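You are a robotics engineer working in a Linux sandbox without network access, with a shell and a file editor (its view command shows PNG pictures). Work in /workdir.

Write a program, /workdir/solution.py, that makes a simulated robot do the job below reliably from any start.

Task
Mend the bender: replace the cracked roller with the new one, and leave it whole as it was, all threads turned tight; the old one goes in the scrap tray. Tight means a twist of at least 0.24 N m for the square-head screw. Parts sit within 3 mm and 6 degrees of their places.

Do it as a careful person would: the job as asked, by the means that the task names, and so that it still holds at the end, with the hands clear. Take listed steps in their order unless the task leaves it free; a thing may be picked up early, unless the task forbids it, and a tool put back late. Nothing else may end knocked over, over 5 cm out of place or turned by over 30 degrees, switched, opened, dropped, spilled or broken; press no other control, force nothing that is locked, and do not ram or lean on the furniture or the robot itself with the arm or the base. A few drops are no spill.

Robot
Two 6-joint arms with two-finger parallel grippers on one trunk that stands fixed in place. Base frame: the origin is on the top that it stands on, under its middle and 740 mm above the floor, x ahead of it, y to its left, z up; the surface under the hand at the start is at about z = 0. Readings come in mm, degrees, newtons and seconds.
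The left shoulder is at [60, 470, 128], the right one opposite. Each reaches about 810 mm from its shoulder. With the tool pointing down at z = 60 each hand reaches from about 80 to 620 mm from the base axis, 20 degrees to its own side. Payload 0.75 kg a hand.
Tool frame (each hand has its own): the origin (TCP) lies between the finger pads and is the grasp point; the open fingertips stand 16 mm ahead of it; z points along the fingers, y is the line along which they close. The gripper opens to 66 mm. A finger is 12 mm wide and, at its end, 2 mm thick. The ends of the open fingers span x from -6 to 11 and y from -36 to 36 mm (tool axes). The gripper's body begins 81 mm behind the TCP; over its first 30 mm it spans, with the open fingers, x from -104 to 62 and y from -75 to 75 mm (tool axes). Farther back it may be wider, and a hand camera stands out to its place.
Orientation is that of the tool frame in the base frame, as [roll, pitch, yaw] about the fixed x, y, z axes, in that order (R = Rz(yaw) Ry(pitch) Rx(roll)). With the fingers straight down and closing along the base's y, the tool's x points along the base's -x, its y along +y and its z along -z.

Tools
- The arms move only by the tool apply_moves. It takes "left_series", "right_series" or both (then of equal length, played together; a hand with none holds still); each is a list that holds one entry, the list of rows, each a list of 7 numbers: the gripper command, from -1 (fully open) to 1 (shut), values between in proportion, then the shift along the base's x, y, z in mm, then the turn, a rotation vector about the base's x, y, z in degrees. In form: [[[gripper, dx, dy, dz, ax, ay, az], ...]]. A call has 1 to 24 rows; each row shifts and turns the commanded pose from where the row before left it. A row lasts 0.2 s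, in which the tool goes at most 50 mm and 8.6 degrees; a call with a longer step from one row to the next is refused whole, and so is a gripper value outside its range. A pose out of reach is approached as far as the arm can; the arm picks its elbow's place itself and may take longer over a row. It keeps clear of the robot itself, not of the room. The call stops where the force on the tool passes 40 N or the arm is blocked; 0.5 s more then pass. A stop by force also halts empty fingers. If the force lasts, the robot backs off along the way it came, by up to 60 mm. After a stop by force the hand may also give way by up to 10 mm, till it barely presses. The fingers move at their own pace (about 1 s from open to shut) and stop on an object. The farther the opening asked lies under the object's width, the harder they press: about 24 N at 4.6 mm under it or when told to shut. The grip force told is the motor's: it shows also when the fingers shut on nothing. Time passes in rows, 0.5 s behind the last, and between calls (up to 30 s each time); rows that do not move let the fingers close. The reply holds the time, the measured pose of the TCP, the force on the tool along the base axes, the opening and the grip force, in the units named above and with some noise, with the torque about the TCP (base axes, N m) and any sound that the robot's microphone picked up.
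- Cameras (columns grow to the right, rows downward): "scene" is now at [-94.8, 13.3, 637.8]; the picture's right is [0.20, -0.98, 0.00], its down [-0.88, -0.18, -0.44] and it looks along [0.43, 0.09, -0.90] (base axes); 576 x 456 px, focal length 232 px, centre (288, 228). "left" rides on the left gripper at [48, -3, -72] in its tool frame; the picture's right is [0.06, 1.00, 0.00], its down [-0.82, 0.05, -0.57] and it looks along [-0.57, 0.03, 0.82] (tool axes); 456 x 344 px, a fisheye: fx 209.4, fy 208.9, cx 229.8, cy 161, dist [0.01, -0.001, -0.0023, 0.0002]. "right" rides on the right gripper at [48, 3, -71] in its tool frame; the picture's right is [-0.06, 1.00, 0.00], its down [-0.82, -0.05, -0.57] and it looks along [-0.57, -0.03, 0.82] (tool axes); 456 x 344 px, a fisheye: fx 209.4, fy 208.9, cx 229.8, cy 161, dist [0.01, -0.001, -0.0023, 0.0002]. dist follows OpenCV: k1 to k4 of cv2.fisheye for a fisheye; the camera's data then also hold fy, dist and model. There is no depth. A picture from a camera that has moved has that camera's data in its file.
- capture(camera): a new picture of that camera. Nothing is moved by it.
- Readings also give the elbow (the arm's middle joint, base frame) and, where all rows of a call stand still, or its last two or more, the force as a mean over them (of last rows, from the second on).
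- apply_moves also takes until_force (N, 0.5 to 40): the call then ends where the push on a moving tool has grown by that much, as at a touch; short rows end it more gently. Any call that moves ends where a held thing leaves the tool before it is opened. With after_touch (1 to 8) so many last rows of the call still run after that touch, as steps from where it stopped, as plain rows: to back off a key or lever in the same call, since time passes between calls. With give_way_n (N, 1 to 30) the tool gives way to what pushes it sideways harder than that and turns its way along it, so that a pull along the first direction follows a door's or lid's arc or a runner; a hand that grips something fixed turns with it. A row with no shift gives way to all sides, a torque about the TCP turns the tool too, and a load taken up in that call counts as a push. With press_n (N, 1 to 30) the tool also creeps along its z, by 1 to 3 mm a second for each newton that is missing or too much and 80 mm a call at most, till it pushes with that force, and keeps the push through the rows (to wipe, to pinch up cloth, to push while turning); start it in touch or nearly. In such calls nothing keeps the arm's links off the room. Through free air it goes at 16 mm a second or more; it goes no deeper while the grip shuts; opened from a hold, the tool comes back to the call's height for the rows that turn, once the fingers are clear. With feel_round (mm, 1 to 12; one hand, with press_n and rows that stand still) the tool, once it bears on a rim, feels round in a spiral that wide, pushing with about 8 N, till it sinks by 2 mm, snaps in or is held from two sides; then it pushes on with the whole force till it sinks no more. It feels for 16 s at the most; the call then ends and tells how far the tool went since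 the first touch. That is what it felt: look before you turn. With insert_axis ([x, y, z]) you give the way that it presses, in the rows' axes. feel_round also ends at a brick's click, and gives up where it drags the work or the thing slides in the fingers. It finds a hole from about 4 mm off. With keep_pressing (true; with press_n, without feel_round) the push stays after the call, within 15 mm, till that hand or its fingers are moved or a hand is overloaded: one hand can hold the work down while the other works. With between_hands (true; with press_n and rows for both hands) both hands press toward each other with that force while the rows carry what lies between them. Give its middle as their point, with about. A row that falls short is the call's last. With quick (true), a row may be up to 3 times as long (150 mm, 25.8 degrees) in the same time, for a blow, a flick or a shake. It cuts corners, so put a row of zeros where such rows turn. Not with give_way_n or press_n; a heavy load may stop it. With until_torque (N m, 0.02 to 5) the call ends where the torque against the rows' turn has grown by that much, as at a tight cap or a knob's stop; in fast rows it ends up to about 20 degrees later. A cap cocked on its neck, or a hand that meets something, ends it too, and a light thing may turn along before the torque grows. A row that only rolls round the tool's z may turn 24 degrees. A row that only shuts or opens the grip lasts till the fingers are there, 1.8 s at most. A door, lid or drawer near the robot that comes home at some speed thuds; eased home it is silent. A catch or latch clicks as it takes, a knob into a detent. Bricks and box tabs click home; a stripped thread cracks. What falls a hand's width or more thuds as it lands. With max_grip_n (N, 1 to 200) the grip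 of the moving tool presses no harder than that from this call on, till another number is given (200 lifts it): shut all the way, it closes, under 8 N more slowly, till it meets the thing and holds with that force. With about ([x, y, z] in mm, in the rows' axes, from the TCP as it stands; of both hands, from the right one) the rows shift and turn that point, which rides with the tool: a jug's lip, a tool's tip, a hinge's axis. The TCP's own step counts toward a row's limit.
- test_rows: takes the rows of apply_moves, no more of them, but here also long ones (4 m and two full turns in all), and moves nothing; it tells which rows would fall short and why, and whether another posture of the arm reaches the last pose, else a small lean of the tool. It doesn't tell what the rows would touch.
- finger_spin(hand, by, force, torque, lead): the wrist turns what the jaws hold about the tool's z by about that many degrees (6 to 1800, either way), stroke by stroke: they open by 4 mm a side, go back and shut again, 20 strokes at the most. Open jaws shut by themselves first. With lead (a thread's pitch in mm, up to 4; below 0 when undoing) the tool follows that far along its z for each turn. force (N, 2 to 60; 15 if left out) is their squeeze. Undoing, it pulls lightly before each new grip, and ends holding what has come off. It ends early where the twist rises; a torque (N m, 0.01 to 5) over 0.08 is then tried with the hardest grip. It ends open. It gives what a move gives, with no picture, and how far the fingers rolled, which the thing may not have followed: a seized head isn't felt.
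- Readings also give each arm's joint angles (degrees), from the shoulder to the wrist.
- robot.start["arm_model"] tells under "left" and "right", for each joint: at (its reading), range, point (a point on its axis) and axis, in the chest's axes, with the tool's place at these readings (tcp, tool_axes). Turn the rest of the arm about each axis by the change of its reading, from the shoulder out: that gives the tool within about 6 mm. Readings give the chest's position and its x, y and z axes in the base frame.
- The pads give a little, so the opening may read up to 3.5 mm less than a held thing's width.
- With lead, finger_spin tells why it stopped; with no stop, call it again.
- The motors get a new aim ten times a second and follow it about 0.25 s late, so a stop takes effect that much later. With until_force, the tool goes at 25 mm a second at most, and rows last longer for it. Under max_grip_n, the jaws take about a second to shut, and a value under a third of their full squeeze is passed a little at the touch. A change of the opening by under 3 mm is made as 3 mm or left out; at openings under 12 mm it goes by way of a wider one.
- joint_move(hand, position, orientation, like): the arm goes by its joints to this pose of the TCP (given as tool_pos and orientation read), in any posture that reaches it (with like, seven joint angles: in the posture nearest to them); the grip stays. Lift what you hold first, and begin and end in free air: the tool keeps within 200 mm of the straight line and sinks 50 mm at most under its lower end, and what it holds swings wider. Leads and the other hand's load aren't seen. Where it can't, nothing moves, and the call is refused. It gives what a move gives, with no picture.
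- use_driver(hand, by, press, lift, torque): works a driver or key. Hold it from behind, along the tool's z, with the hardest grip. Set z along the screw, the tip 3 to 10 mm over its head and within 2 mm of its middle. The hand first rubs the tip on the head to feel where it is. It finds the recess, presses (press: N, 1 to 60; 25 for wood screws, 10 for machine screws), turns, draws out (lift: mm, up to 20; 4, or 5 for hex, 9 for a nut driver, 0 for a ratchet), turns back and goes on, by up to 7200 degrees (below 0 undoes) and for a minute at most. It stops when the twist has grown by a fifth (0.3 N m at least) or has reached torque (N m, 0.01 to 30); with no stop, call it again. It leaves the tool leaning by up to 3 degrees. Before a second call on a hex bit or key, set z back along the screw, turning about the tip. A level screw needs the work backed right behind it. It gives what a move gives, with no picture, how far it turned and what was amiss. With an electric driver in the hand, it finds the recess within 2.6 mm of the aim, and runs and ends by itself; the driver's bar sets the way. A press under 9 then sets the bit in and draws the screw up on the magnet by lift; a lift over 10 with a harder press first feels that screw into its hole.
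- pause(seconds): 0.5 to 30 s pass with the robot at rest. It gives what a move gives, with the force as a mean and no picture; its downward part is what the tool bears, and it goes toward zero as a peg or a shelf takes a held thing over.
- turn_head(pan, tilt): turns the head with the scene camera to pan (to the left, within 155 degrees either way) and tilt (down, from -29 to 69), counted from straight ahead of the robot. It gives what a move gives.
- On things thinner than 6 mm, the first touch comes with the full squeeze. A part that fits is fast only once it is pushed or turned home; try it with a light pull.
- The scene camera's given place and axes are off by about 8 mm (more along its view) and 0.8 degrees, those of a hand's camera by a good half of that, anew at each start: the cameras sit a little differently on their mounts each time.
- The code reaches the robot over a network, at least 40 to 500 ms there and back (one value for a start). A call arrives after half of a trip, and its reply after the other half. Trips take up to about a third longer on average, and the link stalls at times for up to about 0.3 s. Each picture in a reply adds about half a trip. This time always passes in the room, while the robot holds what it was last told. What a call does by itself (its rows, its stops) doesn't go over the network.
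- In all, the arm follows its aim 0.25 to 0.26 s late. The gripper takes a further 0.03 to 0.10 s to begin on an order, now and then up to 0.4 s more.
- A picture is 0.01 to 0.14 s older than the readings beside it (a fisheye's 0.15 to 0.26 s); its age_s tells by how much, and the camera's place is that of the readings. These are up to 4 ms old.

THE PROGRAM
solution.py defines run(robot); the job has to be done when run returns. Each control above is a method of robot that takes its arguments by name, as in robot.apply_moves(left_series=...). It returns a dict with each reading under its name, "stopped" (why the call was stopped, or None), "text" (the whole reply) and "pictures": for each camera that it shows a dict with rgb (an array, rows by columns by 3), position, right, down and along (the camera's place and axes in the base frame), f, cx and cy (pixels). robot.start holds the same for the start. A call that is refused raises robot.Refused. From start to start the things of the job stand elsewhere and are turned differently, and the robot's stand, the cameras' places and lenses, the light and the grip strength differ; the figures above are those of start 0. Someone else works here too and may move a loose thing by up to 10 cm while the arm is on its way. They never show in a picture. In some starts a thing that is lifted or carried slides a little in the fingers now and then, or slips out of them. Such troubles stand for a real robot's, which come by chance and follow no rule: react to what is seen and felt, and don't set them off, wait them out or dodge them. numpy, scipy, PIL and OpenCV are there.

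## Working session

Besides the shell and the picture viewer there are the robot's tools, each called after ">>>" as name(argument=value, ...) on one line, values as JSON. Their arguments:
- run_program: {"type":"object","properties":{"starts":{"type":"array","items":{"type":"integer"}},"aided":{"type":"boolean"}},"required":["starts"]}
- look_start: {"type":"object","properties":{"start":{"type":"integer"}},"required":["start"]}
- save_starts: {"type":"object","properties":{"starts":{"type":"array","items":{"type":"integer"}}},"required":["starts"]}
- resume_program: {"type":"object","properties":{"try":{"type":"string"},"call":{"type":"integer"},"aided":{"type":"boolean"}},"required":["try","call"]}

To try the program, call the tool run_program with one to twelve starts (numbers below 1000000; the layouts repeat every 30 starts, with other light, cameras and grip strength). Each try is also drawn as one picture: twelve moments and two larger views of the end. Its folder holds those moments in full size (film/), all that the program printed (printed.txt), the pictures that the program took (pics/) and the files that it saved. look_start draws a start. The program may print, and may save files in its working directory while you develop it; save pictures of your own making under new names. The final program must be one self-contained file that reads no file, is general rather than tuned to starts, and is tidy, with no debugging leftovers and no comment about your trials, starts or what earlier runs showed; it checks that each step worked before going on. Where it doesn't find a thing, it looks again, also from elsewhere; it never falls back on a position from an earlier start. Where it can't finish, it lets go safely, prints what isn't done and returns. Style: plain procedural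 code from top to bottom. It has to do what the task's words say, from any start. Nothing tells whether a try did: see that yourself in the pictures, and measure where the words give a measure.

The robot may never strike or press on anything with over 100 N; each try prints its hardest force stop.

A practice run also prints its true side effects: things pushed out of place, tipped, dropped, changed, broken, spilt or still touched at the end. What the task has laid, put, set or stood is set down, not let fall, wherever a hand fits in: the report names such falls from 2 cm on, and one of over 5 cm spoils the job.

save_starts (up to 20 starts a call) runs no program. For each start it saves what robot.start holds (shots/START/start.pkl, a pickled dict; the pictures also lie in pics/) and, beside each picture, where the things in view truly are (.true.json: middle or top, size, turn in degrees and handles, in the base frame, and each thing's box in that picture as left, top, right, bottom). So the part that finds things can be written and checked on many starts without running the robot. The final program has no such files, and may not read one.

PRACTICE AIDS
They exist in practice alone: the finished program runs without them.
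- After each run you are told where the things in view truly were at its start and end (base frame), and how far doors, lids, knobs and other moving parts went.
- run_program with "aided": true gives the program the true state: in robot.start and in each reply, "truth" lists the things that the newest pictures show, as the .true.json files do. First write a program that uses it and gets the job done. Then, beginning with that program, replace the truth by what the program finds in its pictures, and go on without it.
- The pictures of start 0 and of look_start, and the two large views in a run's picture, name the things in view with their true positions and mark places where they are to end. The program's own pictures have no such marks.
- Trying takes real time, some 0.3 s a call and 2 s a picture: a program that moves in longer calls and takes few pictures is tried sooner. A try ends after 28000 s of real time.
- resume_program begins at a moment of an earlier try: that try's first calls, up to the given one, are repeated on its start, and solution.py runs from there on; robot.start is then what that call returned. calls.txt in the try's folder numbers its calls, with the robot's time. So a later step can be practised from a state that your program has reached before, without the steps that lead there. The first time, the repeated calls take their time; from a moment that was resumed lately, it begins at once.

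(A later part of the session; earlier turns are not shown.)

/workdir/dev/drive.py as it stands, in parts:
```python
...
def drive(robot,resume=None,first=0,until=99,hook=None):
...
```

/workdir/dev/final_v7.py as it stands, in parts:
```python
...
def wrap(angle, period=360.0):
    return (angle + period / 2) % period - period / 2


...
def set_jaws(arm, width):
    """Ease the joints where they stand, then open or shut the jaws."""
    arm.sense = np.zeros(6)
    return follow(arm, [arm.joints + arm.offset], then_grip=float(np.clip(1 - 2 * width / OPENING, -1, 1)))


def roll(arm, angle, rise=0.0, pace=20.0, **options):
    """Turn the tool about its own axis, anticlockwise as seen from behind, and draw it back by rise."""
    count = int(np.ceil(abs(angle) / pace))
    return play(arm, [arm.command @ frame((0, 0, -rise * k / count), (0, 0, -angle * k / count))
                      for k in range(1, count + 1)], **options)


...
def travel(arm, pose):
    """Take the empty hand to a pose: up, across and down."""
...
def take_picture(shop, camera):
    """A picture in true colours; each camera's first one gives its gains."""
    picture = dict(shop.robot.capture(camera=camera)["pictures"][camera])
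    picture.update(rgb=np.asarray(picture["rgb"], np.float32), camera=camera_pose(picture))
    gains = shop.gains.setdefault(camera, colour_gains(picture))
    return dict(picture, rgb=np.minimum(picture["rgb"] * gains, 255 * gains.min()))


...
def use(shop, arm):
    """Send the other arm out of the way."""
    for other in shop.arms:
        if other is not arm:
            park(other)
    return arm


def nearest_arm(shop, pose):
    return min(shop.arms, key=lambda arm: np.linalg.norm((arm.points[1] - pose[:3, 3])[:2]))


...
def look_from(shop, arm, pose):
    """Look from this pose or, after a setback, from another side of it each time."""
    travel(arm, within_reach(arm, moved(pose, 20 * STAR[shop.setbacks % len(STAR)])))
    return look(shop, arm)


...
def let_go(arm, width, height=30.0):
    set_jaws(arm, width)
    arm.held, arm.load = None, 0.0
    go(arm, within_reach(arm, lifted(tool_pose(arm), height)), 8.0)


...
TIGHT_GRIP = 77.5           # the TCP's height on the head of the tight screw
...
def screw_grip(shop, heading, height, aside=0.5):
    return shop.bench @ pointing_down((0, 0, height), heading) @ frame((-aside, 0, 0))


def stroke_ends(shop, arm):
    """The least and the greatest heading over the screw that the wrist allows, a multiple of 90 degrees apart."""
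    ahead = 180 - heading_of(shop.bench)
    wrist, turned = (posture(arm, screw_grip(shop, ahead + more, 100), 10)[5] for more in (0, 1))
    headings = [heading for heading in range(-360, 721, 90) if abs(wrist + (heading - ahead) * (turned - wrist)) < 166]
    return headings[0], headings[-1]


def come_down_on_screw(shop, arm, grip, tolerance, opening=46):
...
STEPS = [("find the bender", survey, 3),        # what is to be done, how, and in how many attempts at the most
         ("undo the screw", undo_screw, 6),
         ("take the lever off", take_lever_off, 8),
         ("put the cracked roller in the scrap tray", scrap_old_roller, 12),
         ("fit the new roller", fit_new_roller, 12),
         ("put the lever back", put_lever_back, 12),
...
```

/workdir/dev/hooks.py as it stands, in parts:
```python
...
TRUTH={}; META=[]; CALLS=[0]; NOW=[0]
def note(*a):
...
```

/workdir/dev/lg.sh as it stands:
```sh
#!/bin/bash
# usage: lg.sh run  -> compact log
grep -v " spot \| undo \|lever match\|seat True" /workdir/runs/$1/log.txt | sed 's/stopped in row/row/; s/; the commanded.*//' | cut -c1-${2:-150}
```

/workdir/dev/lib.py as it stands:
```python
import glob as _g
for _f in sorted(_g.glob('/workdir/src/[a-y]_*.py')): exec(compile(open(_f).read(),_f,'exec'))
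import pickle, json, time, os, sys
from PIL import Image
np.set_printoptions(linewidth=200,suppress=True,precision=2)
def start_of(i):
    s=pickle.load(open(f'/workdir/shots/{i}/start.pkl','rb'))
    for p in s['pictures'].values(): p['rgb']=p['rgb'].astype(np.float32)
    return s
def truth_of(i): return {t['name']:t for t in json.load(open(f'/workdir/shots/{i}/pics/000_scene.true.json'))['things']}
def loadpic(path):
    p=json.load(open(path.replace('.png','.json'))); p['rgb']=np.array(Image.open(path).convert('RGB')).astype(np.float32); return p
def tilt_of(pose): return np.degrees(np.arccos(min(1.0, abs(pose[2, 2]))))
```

```bash
cd /workdir; cp dev/final_v7.py solution.py; for r in $(ls runs | tail -2); do echo $r; dev/lg.sh $r 170 | sed 's/z\[[^]]*\]//; s/F\[[^]]*\]//'; done
```

```text
060_start2007
#358 0s SNAP 8
#361 531s free [left [261.8  91.6 102.9]  h163  M0.03 w39.7]
#362 532s free [left [261.7  91.5 101.8]  h167  M-0.03 w39.7]
#363 533s free [left [261.4  92.4  99. ]  h171  M0.02 w39.7]
#370 541s before [255.0, 95.0, 55.0] yaw -11.0 tilt 0
#373 543s back -0.29 [left [261.   91.1  77. ]  h173  M-0.29 w11.1] [255.0, 95.0, 55.0] yaw -10.0 tilt 0
#375 544s back -0.35 [left [261.   91.2  77. ]  h175  M-0.35 w11.1] [255.0, 95.0, 55.0] yaw -7.0 tilt 0
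#377 545s back -0.27 [left [261.   91.4  77. ]  h179  M-0.27 w11.1] [255.0, 95.0, 55.0] yaw -4.0 tilt 0
#379 546s back -0.16 [left [261.   91.5  77. ]  h-177  M-0.16 w11.1] [255.0, 95.0, 55.0] yaw -1.0 tilt 0
#381 547s back -0.17 [left [260.9  91.8  77.2]  h-175  M-0.17 w11.1] [255.0, 95.0, 55.0] yaw 2.0 tilt 0
#383 548s back -0.15 [left [261.   91.9  77.3]  h-172  M-0.15 w11.1] [255.0, 95.0, 55.0] yaw 5.0 tilt 0
#385 548s back -0.08 [left [260.9  92.1  77.3]  h-169  M-0.08 w11.1] [255.0, 95.0, 55.0] yaw 9.0 tilt 0
#387 549s back -0.09 [left [260.9  92.2  77.2]  h-166  M-0.09 w11.1] [255.0, 95.0, 55.0] yaw 12.0 tilt 0
#389 550s back -0.03 [left [260.9  92.3  77.2]  h-162  M-0.03 w11.1] [255.0, 95.0, 55.0] yaw 15.0 tilt 0
#391 551s back -0.03 [left [260.8  92.4  77.1]  h-159  M-0.03 w11.1] [255.0, 95.0, 55.0] yaw 19.0 tilt 0
#393 552s back -0.06 [left [260.8  92.5  77.1]  h-156  M-0.06 w11.1] [255.0, 95.0, 55.0] yaw 22.0 tilt 0
#395 553s back -0.03 [left [260.7  92.7  77.1]  h-153  M-0.03 w11.1] [255.0, 95.0, 55.0] yaw 25.0 tilt 0
#399 559s END
061_start2003
#365 0s SNAP 8
#368 727s free [left [259.6 101.7 104. ]  h155  M0.01 w40.2]
#369 729s free [left [258.9 101.9 103.4]  h159  M-0.04 w40.2]
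#370 730s free [left [259. 102. 103.]  h163  M-0.03 w40.2]
#380 748s before [255.0, 95.0, 55.0] yaw -15.0 tilt 0
#383 752s back -0.16 [left [259.  102.8  74.9]  h166  M-0.16 w11.1] [255.0, 95.0, 55.0] yaw -15.0 tilt 0
#385 754s back -0.31 [left [258.9 103.   74.9]  h168  M-0.31 w11.1] [255.0, 95.0, 55.0] yaw -15.0 tilt 0
#387 756s back -0.31 [left [258.9 103.1  74.9]  h171  M-0.31 w11.1] [255.0, 95.0, 55.0] yaw -12.0 tilt 0
#389 758s back -0.3 [left [258.9 103.5  74.9]  h174  M-0.30 w11.1] [255.0, 95.0, 55.0] yaw -9.0 tilt 0
#391 760s back -0.26 [left [258.9 103.7  74.9]  h177  M-0.26 w11.3] [255.0, 95.0, 55.0] yaw -6.0 tilt 0
#393 763s back -0.22 [left [258.9 103.9  74.8]  h-179  M-0.22 w11.1] [255.0, 95.0, 55.0] yaw -2.0 tilt 0
#395 765s back -0.14 [left [258.8 103.8  75. ]  h-176  M-0.14 w11.1] [255.0, 95.0, 55.0] yaw 1.0 tilt 0
#397 767s back -0.1 [left [258.8 103.9  75. ]  h-173  M-0.10 w11.1] [255.0, 95.0, 55.0] yaw 4.0 tilt 0
#399 769s back -0.09 [left [258.8 104.1  74.9]  h-170  M-0.09 w11.1] [255.0, 95.0, 55.0] yaw 7.0 tilt 0
#401 771s back -0.07 [left [258.7 104.3  74.9]  h-167  M-0.07 w11.1] [255.0, 95.0, 55.0] yaw 11.0 tilt 0
#403 773s back -0.06 [left [258.7 104.7  74.8]  h-164  M-0.06 w11.1] [255.0, 95.0, 55.0] yaw 14.0 tilt 0
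#405 775s back -0.07 [left [258.6 104.8  74.8]  h-161  M-0.07 w11.1] [255.0, 95.0, 55.0] yaw 17.0 tilt 0
#409 784s END
```

```bash
cd /workdir; cmp solution.py dev/final_v7.py && cmp solution.py runs/058_start2000/solution.py && echo same
```

```text
same
```

>>> run_program(starts=[2012,2013,2014,2015,2016,2017,2018,2019,2020])

```text
start 2012: the program ran to its end; ended at 539 s after 326 calls; force stops 0; side effects: none; picture: runs/062_start2012/film.png
truly, at the start (base frame, mm): new roller middle [204.0, -268.0, 11.0], turned 157.0 degrees; bending lever middle [205.0, 50.0, 32.0], turned -90.0 degrees; cover disc middle [205.0, 145.0, 51.0], turned -90.0 degrees; square-head screw middle [205.0, 145.0, 55.0], turned -90.0 degrees; cracked roller middle [205.0, 145.0, 23.0], turned -90.0 degrees; bender scrap top [306.0, 385.0, 4.0], turned -113.0 degrees; box key middle [194.0, -130.0, 63.0], turned -85.0 degrees; key stand middle [194.0, -130.0, 14.0], turned -85.0 degrees; leaflet middle [521.0, -29.0, 133.0], turned -95.0 degrees; scrap tray middle [306.0, 385.0, 18.0], turned -113.0 degrees
truly, at the end (base frame, mm): new roller middle [205.0, 145.0, 23.0], turned -69.0 degrees; bending lever middle [205.0, 50.0, 32.0], turned -90.0 degrees; cover disc middle [205.0, 144.0, 51.0], turned -90.0 degrees; square-head screw middle [205.0, 145.0, 55.0], turned -28.0 degrees; cracked roller middle [311.0, 392.0, 15.0], turned 140.0 degrees; bender scrap top [306.0, 385.0, 4.0], turned -113.0 degrees; scrap tray middle [306.0, 385.0, 18.0], turned -113.0 degrees; box key middle [194.0, -130.0, 63.0], turned -85.0 degrees; key stand middle [194.0, -130.0, 14.0], turned -85.0 degrees; reinforcing bar middle [245.0, -774.0, 17.0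], turned -90.0 degrees
The screw was twisted with 0.45 N m.
The bender is mended.

start 2013: the program ran to its end; ended at 625 s after 327 calls; force stops 0; side effects: none; picture: runs/062_start2013/film.png
truly, at the start (base frame, mm): new roller middle [400.0, -41.0, 11.0], turned 175.0 degrees; bending lever middle [305.0, 0.0, 32.0], turned -90.0 degrees; cover disc middle [305.0, 95.0, 51.0], turned -90.0 degrees; square-head screw middle [305.0, 95.0, 55.0], turned -90.0 degrees; cracked roller middle [305.0, 95.0, 23.0], turned -90.0 degrees; bender scrap top [418.0, 273.0, 4.0], turned -63.0 degrees; box key middle [346.0, -268.0, 63.0], turned -100.0 degrees; scrap tray middle [418.0, 273.0, 18.0], turned -63.0 degrees; key stand middle [346.0, -268.0, 14.0], turned -100.0 degrees; leaflet middle [636.0, 24.0, 133.0], turned -85.0 degrees
truly, at the end (base frame, mm): new roller middle [305.0, 95.0, 23.0], turned 56.0 degrees; bending lever middle [306.0, 0.0, 32.0], turned -90.0 degrees; cover disc middle [306.0, 94.0, 51.0], turned -90.0 degrees; square-head screw middle [305.0, 95.0, 55.0], turned -30.0 degrees; cracked roller middle [419.0, 270.0, 15.0], turned 150.0 degrees; bender scrap top [418.0, 273.0, 4.0], turned -63.0 degrees; box key middle [346.0, -268.0, 63.0], turned -100.0 degrees; key stand middle [346.0, -268.0, 14.0], turned -100.0 degrees; scrap tray middle [418.0, 273.0, 18.0], turned -63.0 degrees
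The screw was twisted with 0.46 N m.
The bender is mended.

start 2014: the program ran to its end; ended at 502 s after 312 calls; force stops 0; side effects: none; picture: runs/062_start2014/film.png
truly, at the start (base frame, mm): new roller middle [436.0, -82.0, 11.0], turned 44.0 degrees; bending lever middle [305.0, -50.0, 32.0], turned -90.0 degrees; cover disc middle [305.0, 45.0, 51.0], turned -90.0 degrees; square-head screw middle [305.0, 45.0, 55.0], turned -90.0 degrees; cracked roller middle [305.0, 45.0, 23.0], turned -90.0 degrees; bender scrap top [271.0, 241.0, 4.0], turned -106.0 degrees; box key middle [311.0, -249.0, 63.0], turned -85.0 degrees; scrap tray middle [271.0, 241.0, 18.0], turned -106.0 degrees; key stand middle [311.0, -249.0, 14.0], turned -85.0 degrees; leaflet middle [625.0, -45.0, 133.0], turned -98.0 degrees
truly, at the end (base frame, mm): new roller middle [305.0, 45.0, 23.0], turned 30.0 degrees; bending lever middle [305.0, -50.0, 32.0], turned -90.0 degrees; cover disc middle [305.0, 46.0, 51.0], turned -90.0 degrees; square-head screw middle [305.0, 45.0, 55.0], turned -13.0 degrees; cracked roller middle [282.0, 239.0, 15.0], turned -105.0 degrees; bender scrap top [271.0, 241.0, 4.0], turned -106.0 degrees; box key middle [311.0, -249.0, 63.0], turned -85.0 degrees; scrap tray middle [271.0, 241.0, 18.0], turned -106.0 degrees; key stand middle [311.0, -249.0, 14.0], turned -85.0 degrees
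The screw was twisted with 0.40 N m.
The bender is mended.

start 2015: the program ran to its end; ended at 593 s after 340 calls; force stops 0; side effects: none; picture: runs/062_start2015/film.png
truly, at the start (base frame, mm): new roller middle [317.0, 40.0, 11.0], turned 141.0 degrees; bending lever middle [205.0, -50.0, 32.0], turned -90.0 degrees; cover disc middle [205.0, 45.0, 51.0], turned -90.0 degrees; square-head screw middle [205.0, 45.0, 55.0], turned -90.0 degrees; cracked roller middle [205.0, 45.0, 23.0], turned -90.0 degrees; bender scrap top [321.0, 252.0, 4.0], turned -96.0 degrees; box key middle [321.0, -145.0, 63.0], turned -101.0 degrees; key stand middle [321.0, -145.0, 14.0], turned -101.0 degrees; scrap tray middle [321.0, 252.0, 18.0], turned -96.0 degrees; leaflet middle [554.0, 18.0, 133.0], turned -95.0 degrees
truly, at the end (base frame, mm): new roller middle [205.0, 45.0, 23.0], turned -84.0 degrees; bending lever middle [204.0, -50.0, 32.0], turned -90.0 degrees; cover disc middle [205.0, 46.0, 51.0], turned -90.0 degrees; square-head screw middle [205.0, 45.0, 55.0], turned -30.0 degrees; cracked roller middle [329.0, 246.0, 15.0], turned 145.0 degrees; bender scrap top [321.0, 252.0, 4.0], turned -96.0 degrees; scrap tray middle [321.0, 252.0, 18.0], turned -96.0 degrees; box key middle [321.0, -145.0, 63.0], turned -101.0 degrees; key stand middle [321.0, -145.0, 14.0], turned -101.0 degrees
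The screw was twisted with 0.41 N m.
The bender is mended.

start 2016: the program ran to its end; ended at 560 s after 349 calls; force stops 0; side effects: none; picture: runs/062_start2016/film.png
truly, at the start (base frame, mm): new roller middle [66.0, -100.0, 11.0], turned -13.0 degrees; bending lever middle [305.0, -50.0, 32.0], turned -90.0 degrees; cover disc middle [305.0, 45.0, 51.0], turned -90.0 degrees; square-head screw middle [305.0, 45.0, 55.0], turned -90.0 degrees; cracked roller middle [305.0, 45.0, 23.0], turned -90.0 degrees; bender scrap top [433.0, 220.0, 4.0], turned -100.0 degrees; box key middle [266.0, -319.0, 63.0], turned -113.0 degrees; key stand middle [266.0, -319.0, 14.0], turned -113.0 degrees; scrap tray middle [433.0, 220.0, 18.0], turned -100.0 degrees; leaflet middle [631.0, -122.0, 133.0], turned -79.0 degrees
truly, at the end (base frame, mm): new roller middle [305.0, 45.0, 23.0], turned -120.0 degrees; bending lever middle [305.0, -50.0, 32.0], turned -90.0 degrees; cover disc middle [305.0, 46.0, 51.0], turned -82.0 degrees; square-head screw middle [305.0, 45.0, 55.0], turned -7.0 degrees; cracked roller middle [438.0, 214.0, 15.0], turned 140.0 degrees; bender scrap top [433.0, 220.0, 4.0], turned -100.0 degrees; box key middle [266.0, -319.0, 63.0], turned -113.0 degrees; key stand middle [266.0, -319.0, 14.0], turned -113.0 degrees; scrap tray middle [433.0, 220.0, 18.0], turned -100.0 degrees
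The screw was twisted with 0.35 N m.
The screw was twisted with 0.29 N m.
The screw was twisted with 0.31 N m.
The bender is mended.

start 2017: the program ran to its end; ended at 691 s after 468 calls; force stops 0; side effects: none; picture: runs/062_start2017/film.png
truly, at the start (base frame, mm): new roller middle [134.0, -153.0, 11.0], turned -30.0 degrees; bending lever middle [255.0, -100.0, 32.0], turned -90.0 degrees; cover disc middle [255.0, -5.0, 51.0], turned -90.0 degrees; square-head screw middle [255.0, -5.0, 55.0], turned -90.0 degrees; cracked roller middle [255.0, -5.0, 23.0], turned -90.0 degrees; bender scrap top [243.0, 266.0, 4.0], turned -75.0 degrees; box key middle [275.0, -282.0, 63.0], turned -119.0 degrees; key stand middle [275.0, -282.0, 14.0], turned -119.0 degrees; leaflet middle [519.0, 47.0, 133.0], turned -97.0 degrees; scrap tray middle [243.0, 266.0, 18.0], turned -75.0 degrees
truly, at the end (base frame, mm): new roller middle [255.0, -4.0, 23.0], turned 61.0 degrees; bending lever middle [255.0, -100.0, 32.0], turned -90.0 degrees; cover disc middle [255.0, -4.0, 51.0], turned -83.0 degrees; square-head screw middle [255.0, -5.0, 55.0], turned -70.0 degrees; cracked roller middle [249.0, 262.0, 15.0], turned -60.0 degrees; bender scrap top [243.0, 266.0, 4.0], turned -75.0 degrees; box key middle [275.0, -282.0, 63.0], turned -119.0 degrees; key stand middle [275.0, -282.0, 14.0], turned -119.0 degrees; scrap tray middle [243.0, 266.0, 18.0], turned -75.0 degrees
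Setback: the right jaws stand at 0.0 mm instead of 10.8 mm.
The screw was twisted with 0.34 N m.
The screw was twisted with 0.32 N m.
The screw was twisted with 0.39 N m.
The bender is mended.

start 2018: the program ran to its end; ended at 488 s after 313 calls; force stops 0; side effects: none; picture: runs/062_start2018/film.png
truly, at the start (base frame, mm): new roller middle [55.0, -95.0, 11.0], turned -7.0 degrees; bending lever middle [255.0, -100.0, 32.0], turned -90.0 degrees; cover disc middle [255.0, -5.0, 51.0], turned -90.0 degrees; square-head screw middle [255.0, -5.0, 55.0], turned -90.0 degrees; cracked roller middle [255.0, -5.0, 23.0], turned -90.0 degrees; bender scrap top [245.0, 243.0, 4.0], turned -74.0 degrees; scrap tray middle [245.0, 243.0, 18.0], turned -74.0 degrees; leaflet middle [502.0, 13.0, 133.0], turned -104.0 degrees; box key middle [403.0, -321.0, 63.0], turned -58.0 degrees; key stand middle [403.0, -321.0, 14.0], turned -58.0 degrees
truly, at the end (base frame, mm): new roller middle [255.0, -5.0, 23.0], turned 54.0 degrees; bending lever middle [255.0, -100.0, 32.0], turned -90.0 degrees; cover disc middle [256.0, -4.0, 51.0], turned -90.0 degrees; square-head screw middle [255.0, -5.0, 55.0], turned -12.0 degrees; cracked roller middle [254.0, 251.0, 15.0], turned -45.0 degrees; bender scrap top [245.0, 243.0, 4.0], turned -74.0 degrees; box key middle [403.0, -321.0, 63.0], turned -58.0 degrees; scrap tray middle [245.0, 243.0, 18.0], turned -74.0 degrees; key stand middle [403.0, -321.0, 14.0], turned -58.0 degrees
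The screw was twisted with 0.44 N m.
The bender is mended.

start 2019: the program ran to its end; ended at 549 s after 322 calls; force stops 0; side effects: none; picture: runs/062_start2019/film.png
truly, at the start (base frame, mm): new roller middle [135.0, -165.0, 11.0], turned 180.0 degrees; bending lever middle [305.0, -50.0, 32.0], turned -90.0 degrees; cover disc middle [305.0, 45.0, 51.0], turned -90.0 degrees; square-head screw middle [305.0, 45.0, 55.0], turned -90.0 degrees; cracked roller middle [305.0, 45.0, 23.0], turned -90.0 degrees; bender scrap top [306.0, 317.0, 4.0], turned -82.0 degrees; scrap tray middle [306.0, 317.0, 18.0], turned -82.0 degrees; box key middle [290.0, -339.0, 63.0], turned -79.0 degrees; leaflet middle [608.0, -157.0, 133.0], turned -102.0 degrees; key stand middle [290.0, -339.0, 14.0], turned -79.0 degrees
truly, at the end (base frame, mm): new roller middle [305.0, 45.0, 23.0], turned -70.0 degrees; bending lever middle [305.0, -50.0, 32.0], turned -90.0 degrees; cover disc middle [304.0, 46.0, 51.0], turned -86.0 degrees; square-head screw middle [305.0, 45.0, 55.0], turned -11.0 degrees; cracked roller middle [315.0, 321.0, 15.0], turned -95.0 degrees; bender scrap top [306.0, 317.0, 4.0], turned -82.0 degrees; box key middle [290.0, -339.0, 63.0], turned -79.0 degrees; key stand middle [290.0, -339.0, 14.0], turned -79.0 degrees; scrap tray middle [306.0, 317.0, 18.0], turned -82.0 degrees
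Setback: the right jaws stand at 0.0 mm instead of 49.8 mm.
The screw was twisted with 0.48 N m.
The bender is mended.

start 2020: the program ran to its end; ended at 511 s after 336 calls; force stops 0; side effects: none; picture: runs/062_start2020/film.png
truly, at the start (base frame, mm): new roller middle [175.0, -208.0, 11.0], turned 84.0 degrees; bending lever middle [255.0, -50.0, 32.0], turned -90.0 degrees; cover disc middle [255.0, 45.0, 51.0], turned -90.0 degrees; square-head screw middle [255.0, 45.0, 55.0], turned -90.0 degrees; cracked roller middle [255.0, 45.0, 23.0], turned -90.0 degrees; bender scrap top [345.0, 264.0, 4.0], turned -55.0 degrees; box key middle [405.0, -187.0, 63.0], turned -81.0 degrees; scrap tray middle [345.0, 264.0, 18.0], turned -55.0 degrees; key stand middle [405.0, -187.0, 14.0], turned -81.0 degrees; leaflet middle [600.0, 51.0, 133.0], turned -88.0 degrees
truly, at the end (base frame, mm): new roller middle [255.0, 45.0, 23.0], turned 158.0 degrees; bending lever middle [254.0, -50.0, 32.0], turned -91.0 degrees; cover disc middle [255.0, 46.0, 51.0], turned -90.0 degrees; square-head screw middle [255.0, 45.0, 55.0], turned -12.0 degrees; cracked roller middle [355.0, 267.0, 15.0], turned 140.0 degrees; bender scrap top [345.0, 264.0, 4.0], turned -55.0 degrees; scrap tray middle [345.0, 264.0, 18.0], turned -55.0 degrees; box key middle [405.0, -187.0, 63.0], turned -81.0 degrees; key stand middle [405.0, -187.0, 14.0], turned -81.0 degrees
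The screw was twisted with 0.43 N m.
The bender is mended.
```

```bash
cd /workdir; cat > solution.py <<'E'
exec(open('/workdir/dev/drive.py').read())
def undo_test(shop):
    arm = use(shop, nearest_arm(shop, shop.bench))
    middle = np.mean(stroke_ends(shop, arm))
    heading = middle + wrap(TRUTH['square-head screw']['yaw'] - middle, 90)
    look_from(shop, arm, screw_grip(shop, heading, 130))
    travel(arm, screw_grip(shop, heading - 12, 105))
    for _ in range(3):
        roll(arm, 4); note('free',arm)
    come_down_on_screw(shop, arm, screw_grip(shop, heading, TIGHT_GRIP, 1.5), 0.8)
    take_picture(shop,arm.name); note('before',TRUTH['square-head screw'])
    set_jaws(arm, 0)
    for _ in range(9):
        roll(arm, 3); t=arm.torque[2]; take_picture(shop,arm.name); note('back',round(t,2),arm.width,TRUTH['square-head screw']['yaw'])
    let_go(arm,40); return True
def run(robot):
    STEPS[1:]=[('test',undo_test,1)]
    robot.start.update(arm_model=MODEL(robot))
    drive(robot)
def MODEL(robot):
    print(sorted(robot.start), list(robot.start.get('pictures',{})))
    return robot.start['arm_model']
E
tail -2 runs/062_start2016/calls.txt runs/062_start2017/calls.txt 2>/dev/null || for r in 2016 2017; do tail -n 2 runs/062_start$r/calls.txt; done; ls runs/062_start2016
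```

```text
348 557.0 s apply_moves
349 560.1 s apply_moves
467 687.9 s apply_moves
468 691.1 s apply_moves
calls.txt
film
film.png
pics
printed.txt
solution.py
```

>>> save_starts(starts=[2016,2017,2007])

```text
shots/2016: start.pkl, pics/000_scene.true.json, pics/000_right.true.json, pics/000_left.true.json
shots/2017: start.pkl, pics/000_scene.true.json, pics/000_right.true.json, pics/000_left.true.json
shots/2007: start.pkl, pics/000_scene.true.json, pics/000_right.true.json, pics/000_left.true.json
```

```bash
cd /workdir && cp solution.py dev/undo_driver_last.py && cp dev/final_v7.py solution.py && cmp solution.py runs/058_start2000/solution.py && echo same && wc -l solution.py && ls runs | tail -30
```

```text
same
1559 solution.py
057_start289
057_start290
057_start291
057_start292
057_start293
058_start2000
058_start2001
058_start2002
058_start2003
058_start2004
058_start2005
058_start2006
058_start2007
058_start2008
058_start2009
058_start2010
058_start2011
059_start2003
059_start2007
060_start2007
061_start2003
062_start2012
062_start2013
062_start2014
062_start2015
062_start2016
062_start2017
062_start2018
062_start2019
062_start2020
```

```bash
cd /workdir && sed -n 1,520p solution.py
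```

```text
"""Mend the bench bar bender: change its cracked roller for the new one.

The fingers undo the square-head screw. The lever is lifted off, with the disc and the screw riding on its
eye, and laid aside on its rest. The cracked roller goes in the scrap tray and the new one on the post.
Then the lever is put back, and the screw is run in and twisted tight. The head's camera finds the things;
the hands' cameras measure them, and the arms' own errors, against the bender's plate.
"""
from contextlib import suppress
from types import SimpleNamespace

import cv2
import numpy as np
from scipy.ndimage import gaussian_filter1d, map_coordinates, maximum_filter1d
from scipy.spatial.transform import Rotation

UP = np.array([0.0, 0.0, 1.0])


class Trouble(Exception):
    """A step did not go as it should."""


# ---------------------------------------------------------------- geometry

def frame(position=(0, 0, 0), turn=(0, 0, 0)):
    """A 4 x 4 pose from a position and a rotation vector in degrees."""
    pose = np.eye(4)
    pose[:3, :3] = Rotation.from_rotvec(np.array(turn, float), degrees=True).as_matrix()
    pose[:3, 3] = position
    return pose


def turn_between(start, end):
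    """The rotation vector (degrees, outer axes) that takes one pose's axes to the other's."""
    return Rotation.from_matrix(end[:3, :3] @ start[:3, :3].T).as_rotvec(degrees=True)


def moved(pose, shift=(0, 0, 0), turn=(0, 0, 0)):
    """The pose shifted, and turned about its own origin, in the outer axes."""
    result = frame(pose[:3, 3] + shift, turn)
    result[:3, :3] = result[:3, :3] @ pose[:3, :3]
    return result


def lifted(pose, height):
    return moved(pose, height * UP)


def carry(pose, points):
    """Points given in a pose's axes, in the outer axes."""
    return np.asarray(points, float) @ pose[:3, :3].T + pose[:3, 3]


def pointing_down(position, heading):
    """A tool pose with the fingers down; the hand camera is on the side of the heading."""
    return frame(position, (0, 0, heading)) @ frame(turn=(180, 0, 0))


def heading_of(pose):
    return np.degrees(np.arctan2(pose[1, 0], pose[0, 0]))


def level_gap(one, other):
    return np.linalg.norm((one - other)[:2, 3])


def wrap(angle, period=360.0):
    return (angle + period / 2) % period - period / 2


def unit(vectors):
    return vectors / (np.linalg.norm(vectors, axis=-1, keepdims=True) + 1e-12)


def outward(angles):
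    """Level unit vectors at these angles (degrees)."""
    angles = np.radians(angles)
    return np.stack([np.cos(angles), np.sin(angles), np.zeros_like(angles)], -1)


# ---------------------------------------------------------------- arms

JOINTS = [0, 1, 3, 4, 5, 6]
PLAY = np.array([0.15, 1.05, 0.3, 0.15, 0.2, 0.2])      # degrees that friction holds each joint back
DROOP = np.array([0, 0.15, 0.04, 0, 0, 0])              # a joint's sag per mm that one degree lowers the tool
RUN_UP = np.array([0.7, 1.0, 1.0, 1.0, 1.0, 1.0])       # degrees over which a joint's friction is taken up
OPENING = 66.0
TIP = 16.0                                              # fingertips ahead of the TCP
CRUISE = 155.0                                          # height at which the empty hand clears everything


def make_arm(robot, name):
    start = robot.start
    model = start["arm_model"][name]
    chest = np.array(start["chest position"])
    home = frame(chest + model["tcp"])
    home[:3, :3] = Rotation.from_matrix(np.array(model["tool_axes"]).T).as_matrix()
    arm = SimpleNamespace(
        robot=robot, name=name, home=home, at=np.array(model["at"])[JOINTS],
        points=np.array(model["point"])[JOINTS] + chest, axes=unit(np.array(model["axis"])[JOINTS]),
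        limits=np.array(model["range"])[JOINTS], grip=-1.0,
        offset=np.zeros(6),     # true joint angles less the read ones
        sag=np.zeros(6),        # what the read joint angles have beyond the foreseen ones
        sense=np.zeros(6),      # the way that each joint last ran, from -1 to 1
        taught=False,           # whether the offsets have been measured
        in_step=False,          # whether the commanded pose is known exactly
        load=0.0,               # the weight in the jaws
        held=None)              # the pose of the thing in the jaws, in the tool's axes
    take_readings(arm, start)
    arm.command = arm.read
    arm.mount = np.linalg.inv(arm.read) @ camera_pose(start["pictures"][name])
    return arm


def forward(arm, joints):
    """The tool pose at these joint angles, and its Jacobian (mm and degrees per degree)."""
    pose, axes, points = np.eye(4), [], []
    turns = Rotation.from_rotvec(arm.axes * (joints - arm.at)[:, None], degrees=True).as_matrix()
    for turn, axis, point in zip(turns, arm.axes, arm.points):
        axes.append(pose[:3, :3] @ axis)
        points.append(carry(pose, point))
        link = np.eye(4)
        link[:3, :3], link[:3, 3] = turn, point - turn @ point
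        pose = pose @ link
    pose = pose @ arm.home
    return pose, np.vstack([np.radians(np.cross(axes, pose[:3, 3] - points)).T, np.transpose(axes)])


def inverse(arm, pose, guess):
    """The joint angles for a tool pose, nearest to the guess; None if it is out of reach."""
    joints = np.array(guess, float)
    for _ in range(40):
        now, jacobian = forward(arm, joints)
        miss = np.r_[pose[:3, 3] - now[:3, 3], turn_between(now, pose)]
        if np.abs(miss).max() < 1e-3:
            return joints
        step = np.linalg.solve(jacobian.T @ jacobian + 1e-5 * np.eye(6), jacobian.T @ miss)
        joints += step * min(1.0, 20.0 / np.abs(step).max())
    return None


def posture(arm, pose, bend=26):
    """Joint angles for a tool pose that keep well off the joints' ends and a straight wrist; None if there are none."""
    joints = inverse(arm, pose, (60, 25, 80, 0, 75, 0))
    if joints is None:
        return None
    joints[5] = wrap(joints[5])
    room = np.minimum(joints - arm.limits[:, 0], arm.limits[:, 1] - joints)
    return joints if (room > (8, 6, bend, 90, 8, 3)).all() and joints[4] > 20 else None


def take_readings(arm, reply):
    arm.read = frame(reply[arm.name + "_tool_pos"])
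    arm.read[:3, :3] = Rotation.from_euler("xyz", reply[arm.name + "_orientation"], degrees=True).as_matrix()
    rounded = np.array(reply[arm.name + "_joint angles"])[JOINTS]
    exact = inverse(arm, arm.read, rounded)
    arm.joints = rounded if exact is None else exact
    arm.width = reply[arm.name + "_gripper_width"]
    arm.force = np.array(reply.get(arm.name + "_mean force", reply[arm.name + "_ft_force"]))
    arm.torque = np.array(reply[arm.name + "_ft_torque"])
    return reply


def tool_pose(arm):
    """Where the tool truly is, as far as the camera has taught the joints' offsets."""
    return forward(arm, arm.joints + arm.offset)[0]


def steps_between(start, end, stride):
    """Poses along the straight way, each a row apart."""
    shift, turn = end[:3, 3] - start[:3, 3], turn_between(start, end)
    count = int(max(1, np.ceil(np.linalg.norm(shift) / stride), np.ceil(np.linalg.norm(turn) / 8.0)))
    return [moved(start, shift * k / count, turn * k / count) for k in range(1, count + 1)]


def play(arm, poses, then_grip=None, **options):
    """Take the commanded pose through these poses; returns why it was stopped, or None."""
    steps = [(arm.grip, pose) for pose in poses] + ([] if then_grip is None else [(then_grip, poses[-1])])
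    for first in range(0, len(steps), 24):
        rows = []
        for arm.grip, pose in steps[first:first + 24]:
            rows.append(np.r_[arm.grip, pose[:3, 3] - arm.command[:3, 3], turn_between(arm.command, pose)].tolist())
            arm.command = pose
        reply = take_readings(arm, arm.robot.apply_moves(**{arm.name + "_series": [rows]}, **options))
        astray = np.linalg.norm((arm.read - arm.command)[:3, 3]) > 70 or np.linalg.norm(turn_between(arm.read, arm.command)) > 12
        stopped = reply["stopped"]
        if stopped or astray or "out of reach" in reply["text"]:
            arm.command, arm.sense, arm.in_step = arm.read, np.zeros(6), False
            if not stopped:
                get_in_step(arm)
            return stopped or "it fell short"
    return None


def rest(arm, seconds=0.5):
    take_readings(arm, arm.robot.pause(seconds=seconds))


def get_in_step(arm):
    """Tell the arm its commanded pose outright, so that later rows count from a known one."""
    angles = Rotation.from_matrix(arm.command[:3, :3]).as_euler("xyz", degrees=True)
    take_readings(arm, arm.robot.joint_move(hand=arm.name, position=arm.command[:3, 3].tolist(), orientation=angles.tolist(),
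                                            like=np.insert(arm.joints, 2, 0.0).tolist()))
    arm.in_step = True


def follow(arm, way, **options):
    """Take the arm through these true joint angles, leading each joint by its sag and its friction."""
    poses, last = [arm.command], arm.joints + arm.offset
    for joints in way:
        arm.sense = np.clip(arm.sense + (joints - last) / 0.3, -1, 1)
        lead = DROOP * (1 + arm.load / 12) * forward(arm, joints)[1][2] + PLAY * arm.sense - arm.sag
        poses += steps_between(poses[-1], forward(arm, joints - arm.offset + lead)[0], 48.0)
        last = joints
    return play(arm, poses[1:], **options)


def way_through(arm, poses):
    """The true joint angles along a row of tool poses."""
    way = [arm.joints + arm.offset]
    for pose in poses:
        way.append(inverse(arm, pose, way[-1]))
        if way[-1] is None:
            raise Trouble(f"the {arm.name} hand does not reach {pose[:3, 3].round()}")
    return way[1:]


def go(arm, pose, stride=20.0, **options):
    """Move the tool in a straight line."""
    return follow(arm, way_through(arm, steps_between(tool_pose(arm), pose, stride)), **options)


def set_jaws(arm, width):
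    """Ease the joints where they stand, then open or shut the jaws."""
    arm.sense = np.zeros(6)
    return follow(arm, [arm.joints + arm.offset], then_grip=float(np.clip(1 - 2 * width / OPENING, -1, 1)))


def roll(arm, angle, rise=0.0, pace=20.0, **options):
    """Turn the tool about its own axis, anticlockwise as seen from behind, and draw it back by rise."""
    count = int(np.ceil(abs(angle) / pace))
    return play(arm, [arm.command @ frame((0, 0, -rise * k / count), (0, 0, -angle * k / count))
                      for k in range(1, count + 1)], **options)


def settle(arm, pose, gain=0.5):
    """Come to a pose from just above it, with every joint's friction taken up the way down."""
    joints = way_through(arm, steps_between(tool_pose(arm), pose, 60.0))[-1]
    sense = np.where(np.linalg.solve(forward(arm, joints)[1], [0, 0, -1, 0, 0, 0]) < -0.005, -1, 1)
    run_up = [joints - sense * RUN_UP * part for part in (1, 1, 0.66, 0.33, 0, 0)]
    approach = way_through(arm, steps_between(tool_pose(arm), forward(arm, run_up[0])[0], 20.0))
    stopped = follow(arm, approach + run_up)
    if not stopped:
        arm.sag = np.clip(arm.sag + gain * (arm.joints + arm.offset - joints), -0.8, 0.8)
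    return stopped


def settle_within(arm, pose, tolerance, tries=6):
    """Settle again and again till the tool stands that near to the pose, seen from above."""
    for _ in range(tries):
        settle(arm, pose)
        if level_gap(tool_pose(arm), pose) < tolerance:
            return True
    return False


def sweep(arm, start, end, places):
    """Poses at these places that turn from the start's axes to the end's, the way the wrist can."""
    first, last = inverse(arm, start, arm.joints + arm.offset), posture(arm, end, 10)
    if first is None or last is None:
        raise Trouble(f"the {arm.name} hand does not reach {end[:3, 3].round()}")
    poses = np.array([forward(arm, first + (last - first) * part)[0] for part in np.linspace(0, 1, len(places))])
    poses[:, :3, 3] = places
    return poses


def within_reach(arm, pose):
    """The pose, drawn toward the shoulder as far as the arm needs."""
    inward = unit((arm.points[1] - pose[:3, 3]) * (1, 1, 0))
    for back in range(0, 160, 5):
        if posture(arm, moved(pose, back * inward)) is not None:
            return moved(pose, back * inward)
    return pose


def overhead(arm, pose):
    """A pose above all the things on the table, as nearly over this one as the arm reaches."""
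    return within_reach(arm, lifted(pose, max(0.0, CRUISE - pose[2, 3])))


def travel(arm, pose):
    """Take the empty hand to a pose: up, across and down."""
    start, end = overhead(arm, tool_pose(arm)), overhead(arm, pose)
    stopped = go(arm, start, 25.0) if tool_pose(arm)[2, 3] < CRUISE - 10 else None
    if not arm.in_step:
        get_in_step(arm)
    turn = np.abs(sweep_turn(arm, start, end))
    count = 2 + int(max(level_gap(start, end) / 35, turn / 7.5))
    across = list(sweep(arm, start, end, np.linspace(start[:3, 3], end[:3, 3], count)))
    if stopped or follow(arm, way_through(arm, across[1:] + steps_between(end, pose, 20.0))):
        raise Trouble(f"the {arm.name} hand met something on its way")


def sweep_turn(arm, start, end):
    """By how many degrees the hand's heading changes in a sweep."""
    headings = [heading_of(pose) for pose in sweep(arm, start, end, np.zeros((5, 3)))]
    return wrap(np.diff(headings)).sum()


# ---------------------------------------------------------------- cameras

TABLE_COLOUR = np.array([1.15, 1.0, 0.75], np.float32)      # the wood's red, green and blue in plain light


def camera_pose(picture):
    pose = frame(picture["position"])
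    axes = np.column_stack([picture["right"], picture["down"], picture["along"]])
    pose[:3, :3] = Rotation.from_matrix(axes).as_matrix()
    return pose


def lens_stretch(picture, angle):
    return 1 + sum(k * angle ** (2 * n + 2) for n, k in enumerate(picture["dist"]))


def project(picture, points):
    """The pixels of points given in the camera's axes."""
    x, y, z = np.moveaxis(np.asarray(points, float), -1, 0)
    if picture.get("model") == "fisheye":
        radius = np.hypot(x, y) + 1e-9
        angle = np.arctan2(radius, z)
        scale = angle * lens_stretch(picture, angle) / radius
    else:
        scale = 1 / np.maximum(z, 1e-6)
    return np.stack([picture["cx"] + picture["f"] * scale * x,
                     picture["cy"] + picture.get("fy", picture["f"]) * scale * y], -1)


def pixels_of(picture, camera, points):
    return project(picture, carry(np.linalg.inv(camera), points))


def sample(image, pixels):
    """The image's values at these pixels; nan outside of it."""
    where = [pixels[..., 1], pixels[..., 0]]
    if image.ndim == 2:
        return map_coordinates(image, where, order=1, cval=np.nan)
    return np.stack([sample(image[..., k], pixels) for k in range(image.shape[2])], -1)


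def plan_view(picture, middle, half, step):
    """The picture as seen from above on the level plane through middle: the grid's points and their colours."""
    axis = step * np.arange(-(half // step), half // step + 1)
    grid = np.stack(np.meshgrid(axis, axis, 0.0, indexing="ij"), -1)[:, :, 0] + middle
    return grid, sample(picture["rgb"], pixels_of(picture, picture["camera"], grid))


def colour_gains(picture):
    """The factors on red, green and blue that take out a camera's cast, judged by the table top."""
    rgb = plan_view(picture, (260, picture["camera"][1, 3], 0), 200, 8)[1].reshape(-1, 3)
    rgb = rgb[(rgb.max(1) < 245) & (rgb.min(1) > 45)]
    return TABLE_COLOUR / np.median(rgb / rgb[:, 1:2], axis=0) if len(rgb) > 100 else np.ones(3, np.float32)


def take_picture(shop, camera):
    """A picture in true colours; each camera's first one gives its gains."""
    picture = dict(shop.robot.capture(camera=camera)["pictures"][camera])
    picture.update(rgb=np.asarray(picture["rgb"], np.float32), camera=camera_pose(picture))
    gains = shop.gains.setdefault(camera, colour_gains(picture))
    return dict(picture, rgb=np.minimum(picture["rgb"] * gains, 255 * gains.min()))


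def across(picture, pose, points, tangents, normals):
    """The pixels of edge points and, for each, the picture's direction across the edge."""
    pixels = project(picture, carry(pose, points))
    along = unit(project(picture, carry(pose, points + 0.1 * tangents)) - pixels)
    sideways = np.stack([along[:, 1], -along[:, 0]], -1)
    outside = project(picture, carry(pose, points + 0.1 * normals)) - pixels
    return pixels, sideways * np.where((outside * sideways).sum(1) < 0, -1, 1)[:, None]


def profiles(image, pixels, directions, reach):
    """The image along short lines, at quarter pixels; also the distances along them."""
    distances = np.arange(-reach - 3, reach + 3.01, 0.25)
    return distances, sample(image, pixels[:, None] + distances[:, None] * directions[:, None])


def peaks(distances, strength, weight=None):
    """For each line the distance and (weighted) height of its highest peak; 0 if it has none."""
    inner = np.nan_to_num(strength[:, 12:-12])
    before, middle, after = inner[:, :-2], inner[:, 1:-1], inner[:, 2:]
    height = np.where((middle > before) & (middle >= after), middle, 0)
    height *= 1 if weight is None else weight[:, 13:-13]
    best, lines = height.argmax(1), np.arange(len(inner))
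    low, top, high = before[lines, best], middle[lines, best], after[lines, best]
    between = np.clip(0.5 * (low - high) / np.minimum(low - 2 * top + high, -1e-9), -1, 1)
    return distances[13 + best] + 0.25 * between, height[lines, best]


def slope(lines):
    return 4 * gaussian_filter1d(lines, 3, axis=1, order=1, truncate=3)


def fit(misses, values, scale, spread):
    """Robust least squares of misses(values), in pixels; values are expected within spread of 0."""
    values, stiffness = np.array(values, float), 1 / np.square(spread)
    for _ in range(4):
        miss = misses(values)
        jacobian = np.column_stack([(misses(values + 1e-3 * step) - miss) / 1e-3 for step in np.eye(len(values))])
        weighted = jacobian.T / (scale ** 2 + miss ** 2)
        values -= np.linalg.solve(weighted @ jacobian + np.diag(stiffness), weighted @ miss + stiffness * values)
    return values, misses(values)


# ---------------------------------------------------------------- the hand camera's seat

MOUNTS = {"left": frame((47.5, -2.8, -72.3), (-28.09, -26.44, 83.64)),
          "right": frame((47.5, 2.8, -71.3), (-26.89, -28.53, 90.22))}
FINGER_EDGES = [((19.9, 28.87, -45.65), (7.88, 2.74, 14.44), 0.15, 0.97, (0, 0, 1)),
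                ((-5.41, 0.95, 6.67), (-30.3, 7.89, -61.78), 0.04, 0.9, (-1, 0, 0))]


def finger_outline(width):
    """Points on the fingers' outline in the tool's axes, with its tangents and outward normals."""
    points, tangents, normals = [], [], []
    for side in ([1, -1, 1], [1, 1, 1]):
        for start, end, first, last, normal in FINGER_EDGES:
            run = np.subtract(end, start)
            for part in np.linspace(first, last, 20):
                points.append((start + run * part + [0, width / 2, 0]) * side)
                tangents.append(unit(run * side))
                normals.append(np.add(normal, (1, 0, 0) if normal[2] else (0, -1, 0)) * side)
    return np.array(points), np.array(tangents), np.array(normals, float)


def seat_camera(name, views):
    """The hand camera's pose on its tool, from (picture, opening) pairs that show the bare fingers."""
    def tool_in_camera(values):
        return np.linalg.inv(moved(MOUNTS[name], values[:3], values[3:]))

    values = np.zeros(6)
    for reach in (22, 14, 8, 4, 2, 2):
        found = []
        for picture, width in views:
            points, tangents, normals = finger_outline(width)
            pixels, directions = across(picture, tool_in_camera(values), points, tangents, normals)
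            rgb = picture["rgb"]
            image = np.log(rgb.max(2) + 40) if reach > 3 else rgb.mean(2) / 100
            distances, lines = profiles(image, pixels, directions, reach)
            distance, height = peaks(distances, slope(lines))
            good = height > 0.05
            found.append((picture, points[good], (pixels + distance[:, None] * directions)[good], directions[good]))

        def misses(values):
            return np.concatenate([((project(picture, carry(tool_in_camera(values), points)) - pixels) * directions).sum(1)
                                   for picture, points, pixels, directions in found])

        values, miss = fit(misses, values, reach / 5, [4, 3, 5, 0.3, 0.3, 0.3])
    share = (np.abs(miss) < 0.5).sum() / (80 * len(views))
    return np.linalg.inv(tool_in_camera(values)) if share > 0.6 else None


# ---------------------------------------------------------------- the bender's plate as a landmark

PLATE = (-64.8, 64.8, -180.0, 80.0)         # from the post: least and greatest x and y
PLATE_TOP = 12.0
LABEL = (-58.7, -42.1, -133.8, -47.6)
BOLTS = [(50.6, -166.7), (-50.6, -166.7), (50.6, 67.0), (-50.6, 25.6)]


def rectangle_edges(box, height, spacing):
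    """Points round a level rectangle, and the outward normals there."""
    x0, x1, y0, y1 = box
    xs, ys = np.arange(x0 + 3, x1 - 2, spacing), np.arange(y0 + 3, y1 - 2, spacing)
    edges = [((x, y, height), (0, sign, 0)) for y, sign in ((y0, -1), (y1, 1)) for x in xs]
    edges += [((x, y, height), (sign, 0, 0)) for x, sign in ((x0, -1), (x1, 1)) for y in ys]
    return np.array(edges, float).transpose(1, 0, 2)


def plate_marks(eye):
    """What shows of the plate from this place: points, normals out of the blue, and which are thin lines."""
    rim, rim_normals = rectangle_edges(PLATE, PLATE_TOP, 6.0)
    rim[((eye - rim) * rim_normals).sum(1) > 0, 2] = 0.0
    label, label_normals = rectangle_edges(LABEL, PLATE_TOP, 5.0)
    points, normals = [rim, label], [rim_normals, -label_normals]
    around = outward(np.arange(0.0, 360, 45))
    for x, y in BOLTS:
        points.append(6 * around + (x, y, PLATE_TOP + 1))
        normals.append(-around)
    edge_count = sum(map(len, points))
    for step in range(12):
        ray, side = outward(90.0 - 15 * step), outward(180.0 - 15 * step)
        radii = np.arange(48.5 if step % 3 else 42.5, 55, 3.0)
        points.append(radii[:, None] * ray + PLATE_TOP * UP)
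        normals.append(np.tile(side, (len(radii), 1)))
    points, normals = np.vstack(points), np.vstack(normals)
    return points, normals, np.arange(len(points)) >= edge_count


def blueness(rgb):
    return (rgb[..., 2] - rgb[..., 0]) / (rgb[..., 2] + rgb[..., 0] + 20)


def fit_plate(picture, camera, reaches):
    """Refine a camera pose (plate axes) on the plate's marks; returns it and how many marks agree."""
    points, normals, thin = plate_marks(camera[:3, 3])
    tangents, values = np.cross(normals, UP), np.zeros(6)

    def plate_in_camera(values):
        return np.linalg.inv(camera @ frame((0, 0, 100)) @ frame(values[:3], values[3:]) @ frame((0, 0, -100)))

    for reach in reaches:
        pixels, directions = across(picture, plate_in_camera(values), points, tangents, normals)
        distances, lines = profiles(picture["rgb"], pixels, directions, reach)
        red, blue = lines[..., 0], blueness(lines) > 0.12
        level = gaussian_filter1d(red, 8, axis=1, truncate=1.5) + 30
        edges = slope(red) * np.roll(blue, 10, 1)
        ridges = -4 * np.gradient(slope(red), axis=1) * np.roll(blue, 12, 1) * np.roll(blue, -12, 1)
        distance, height = peaks(distances, np.where(thin[:, None], ridges, edges) / level)
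        good = height > 0.04
```

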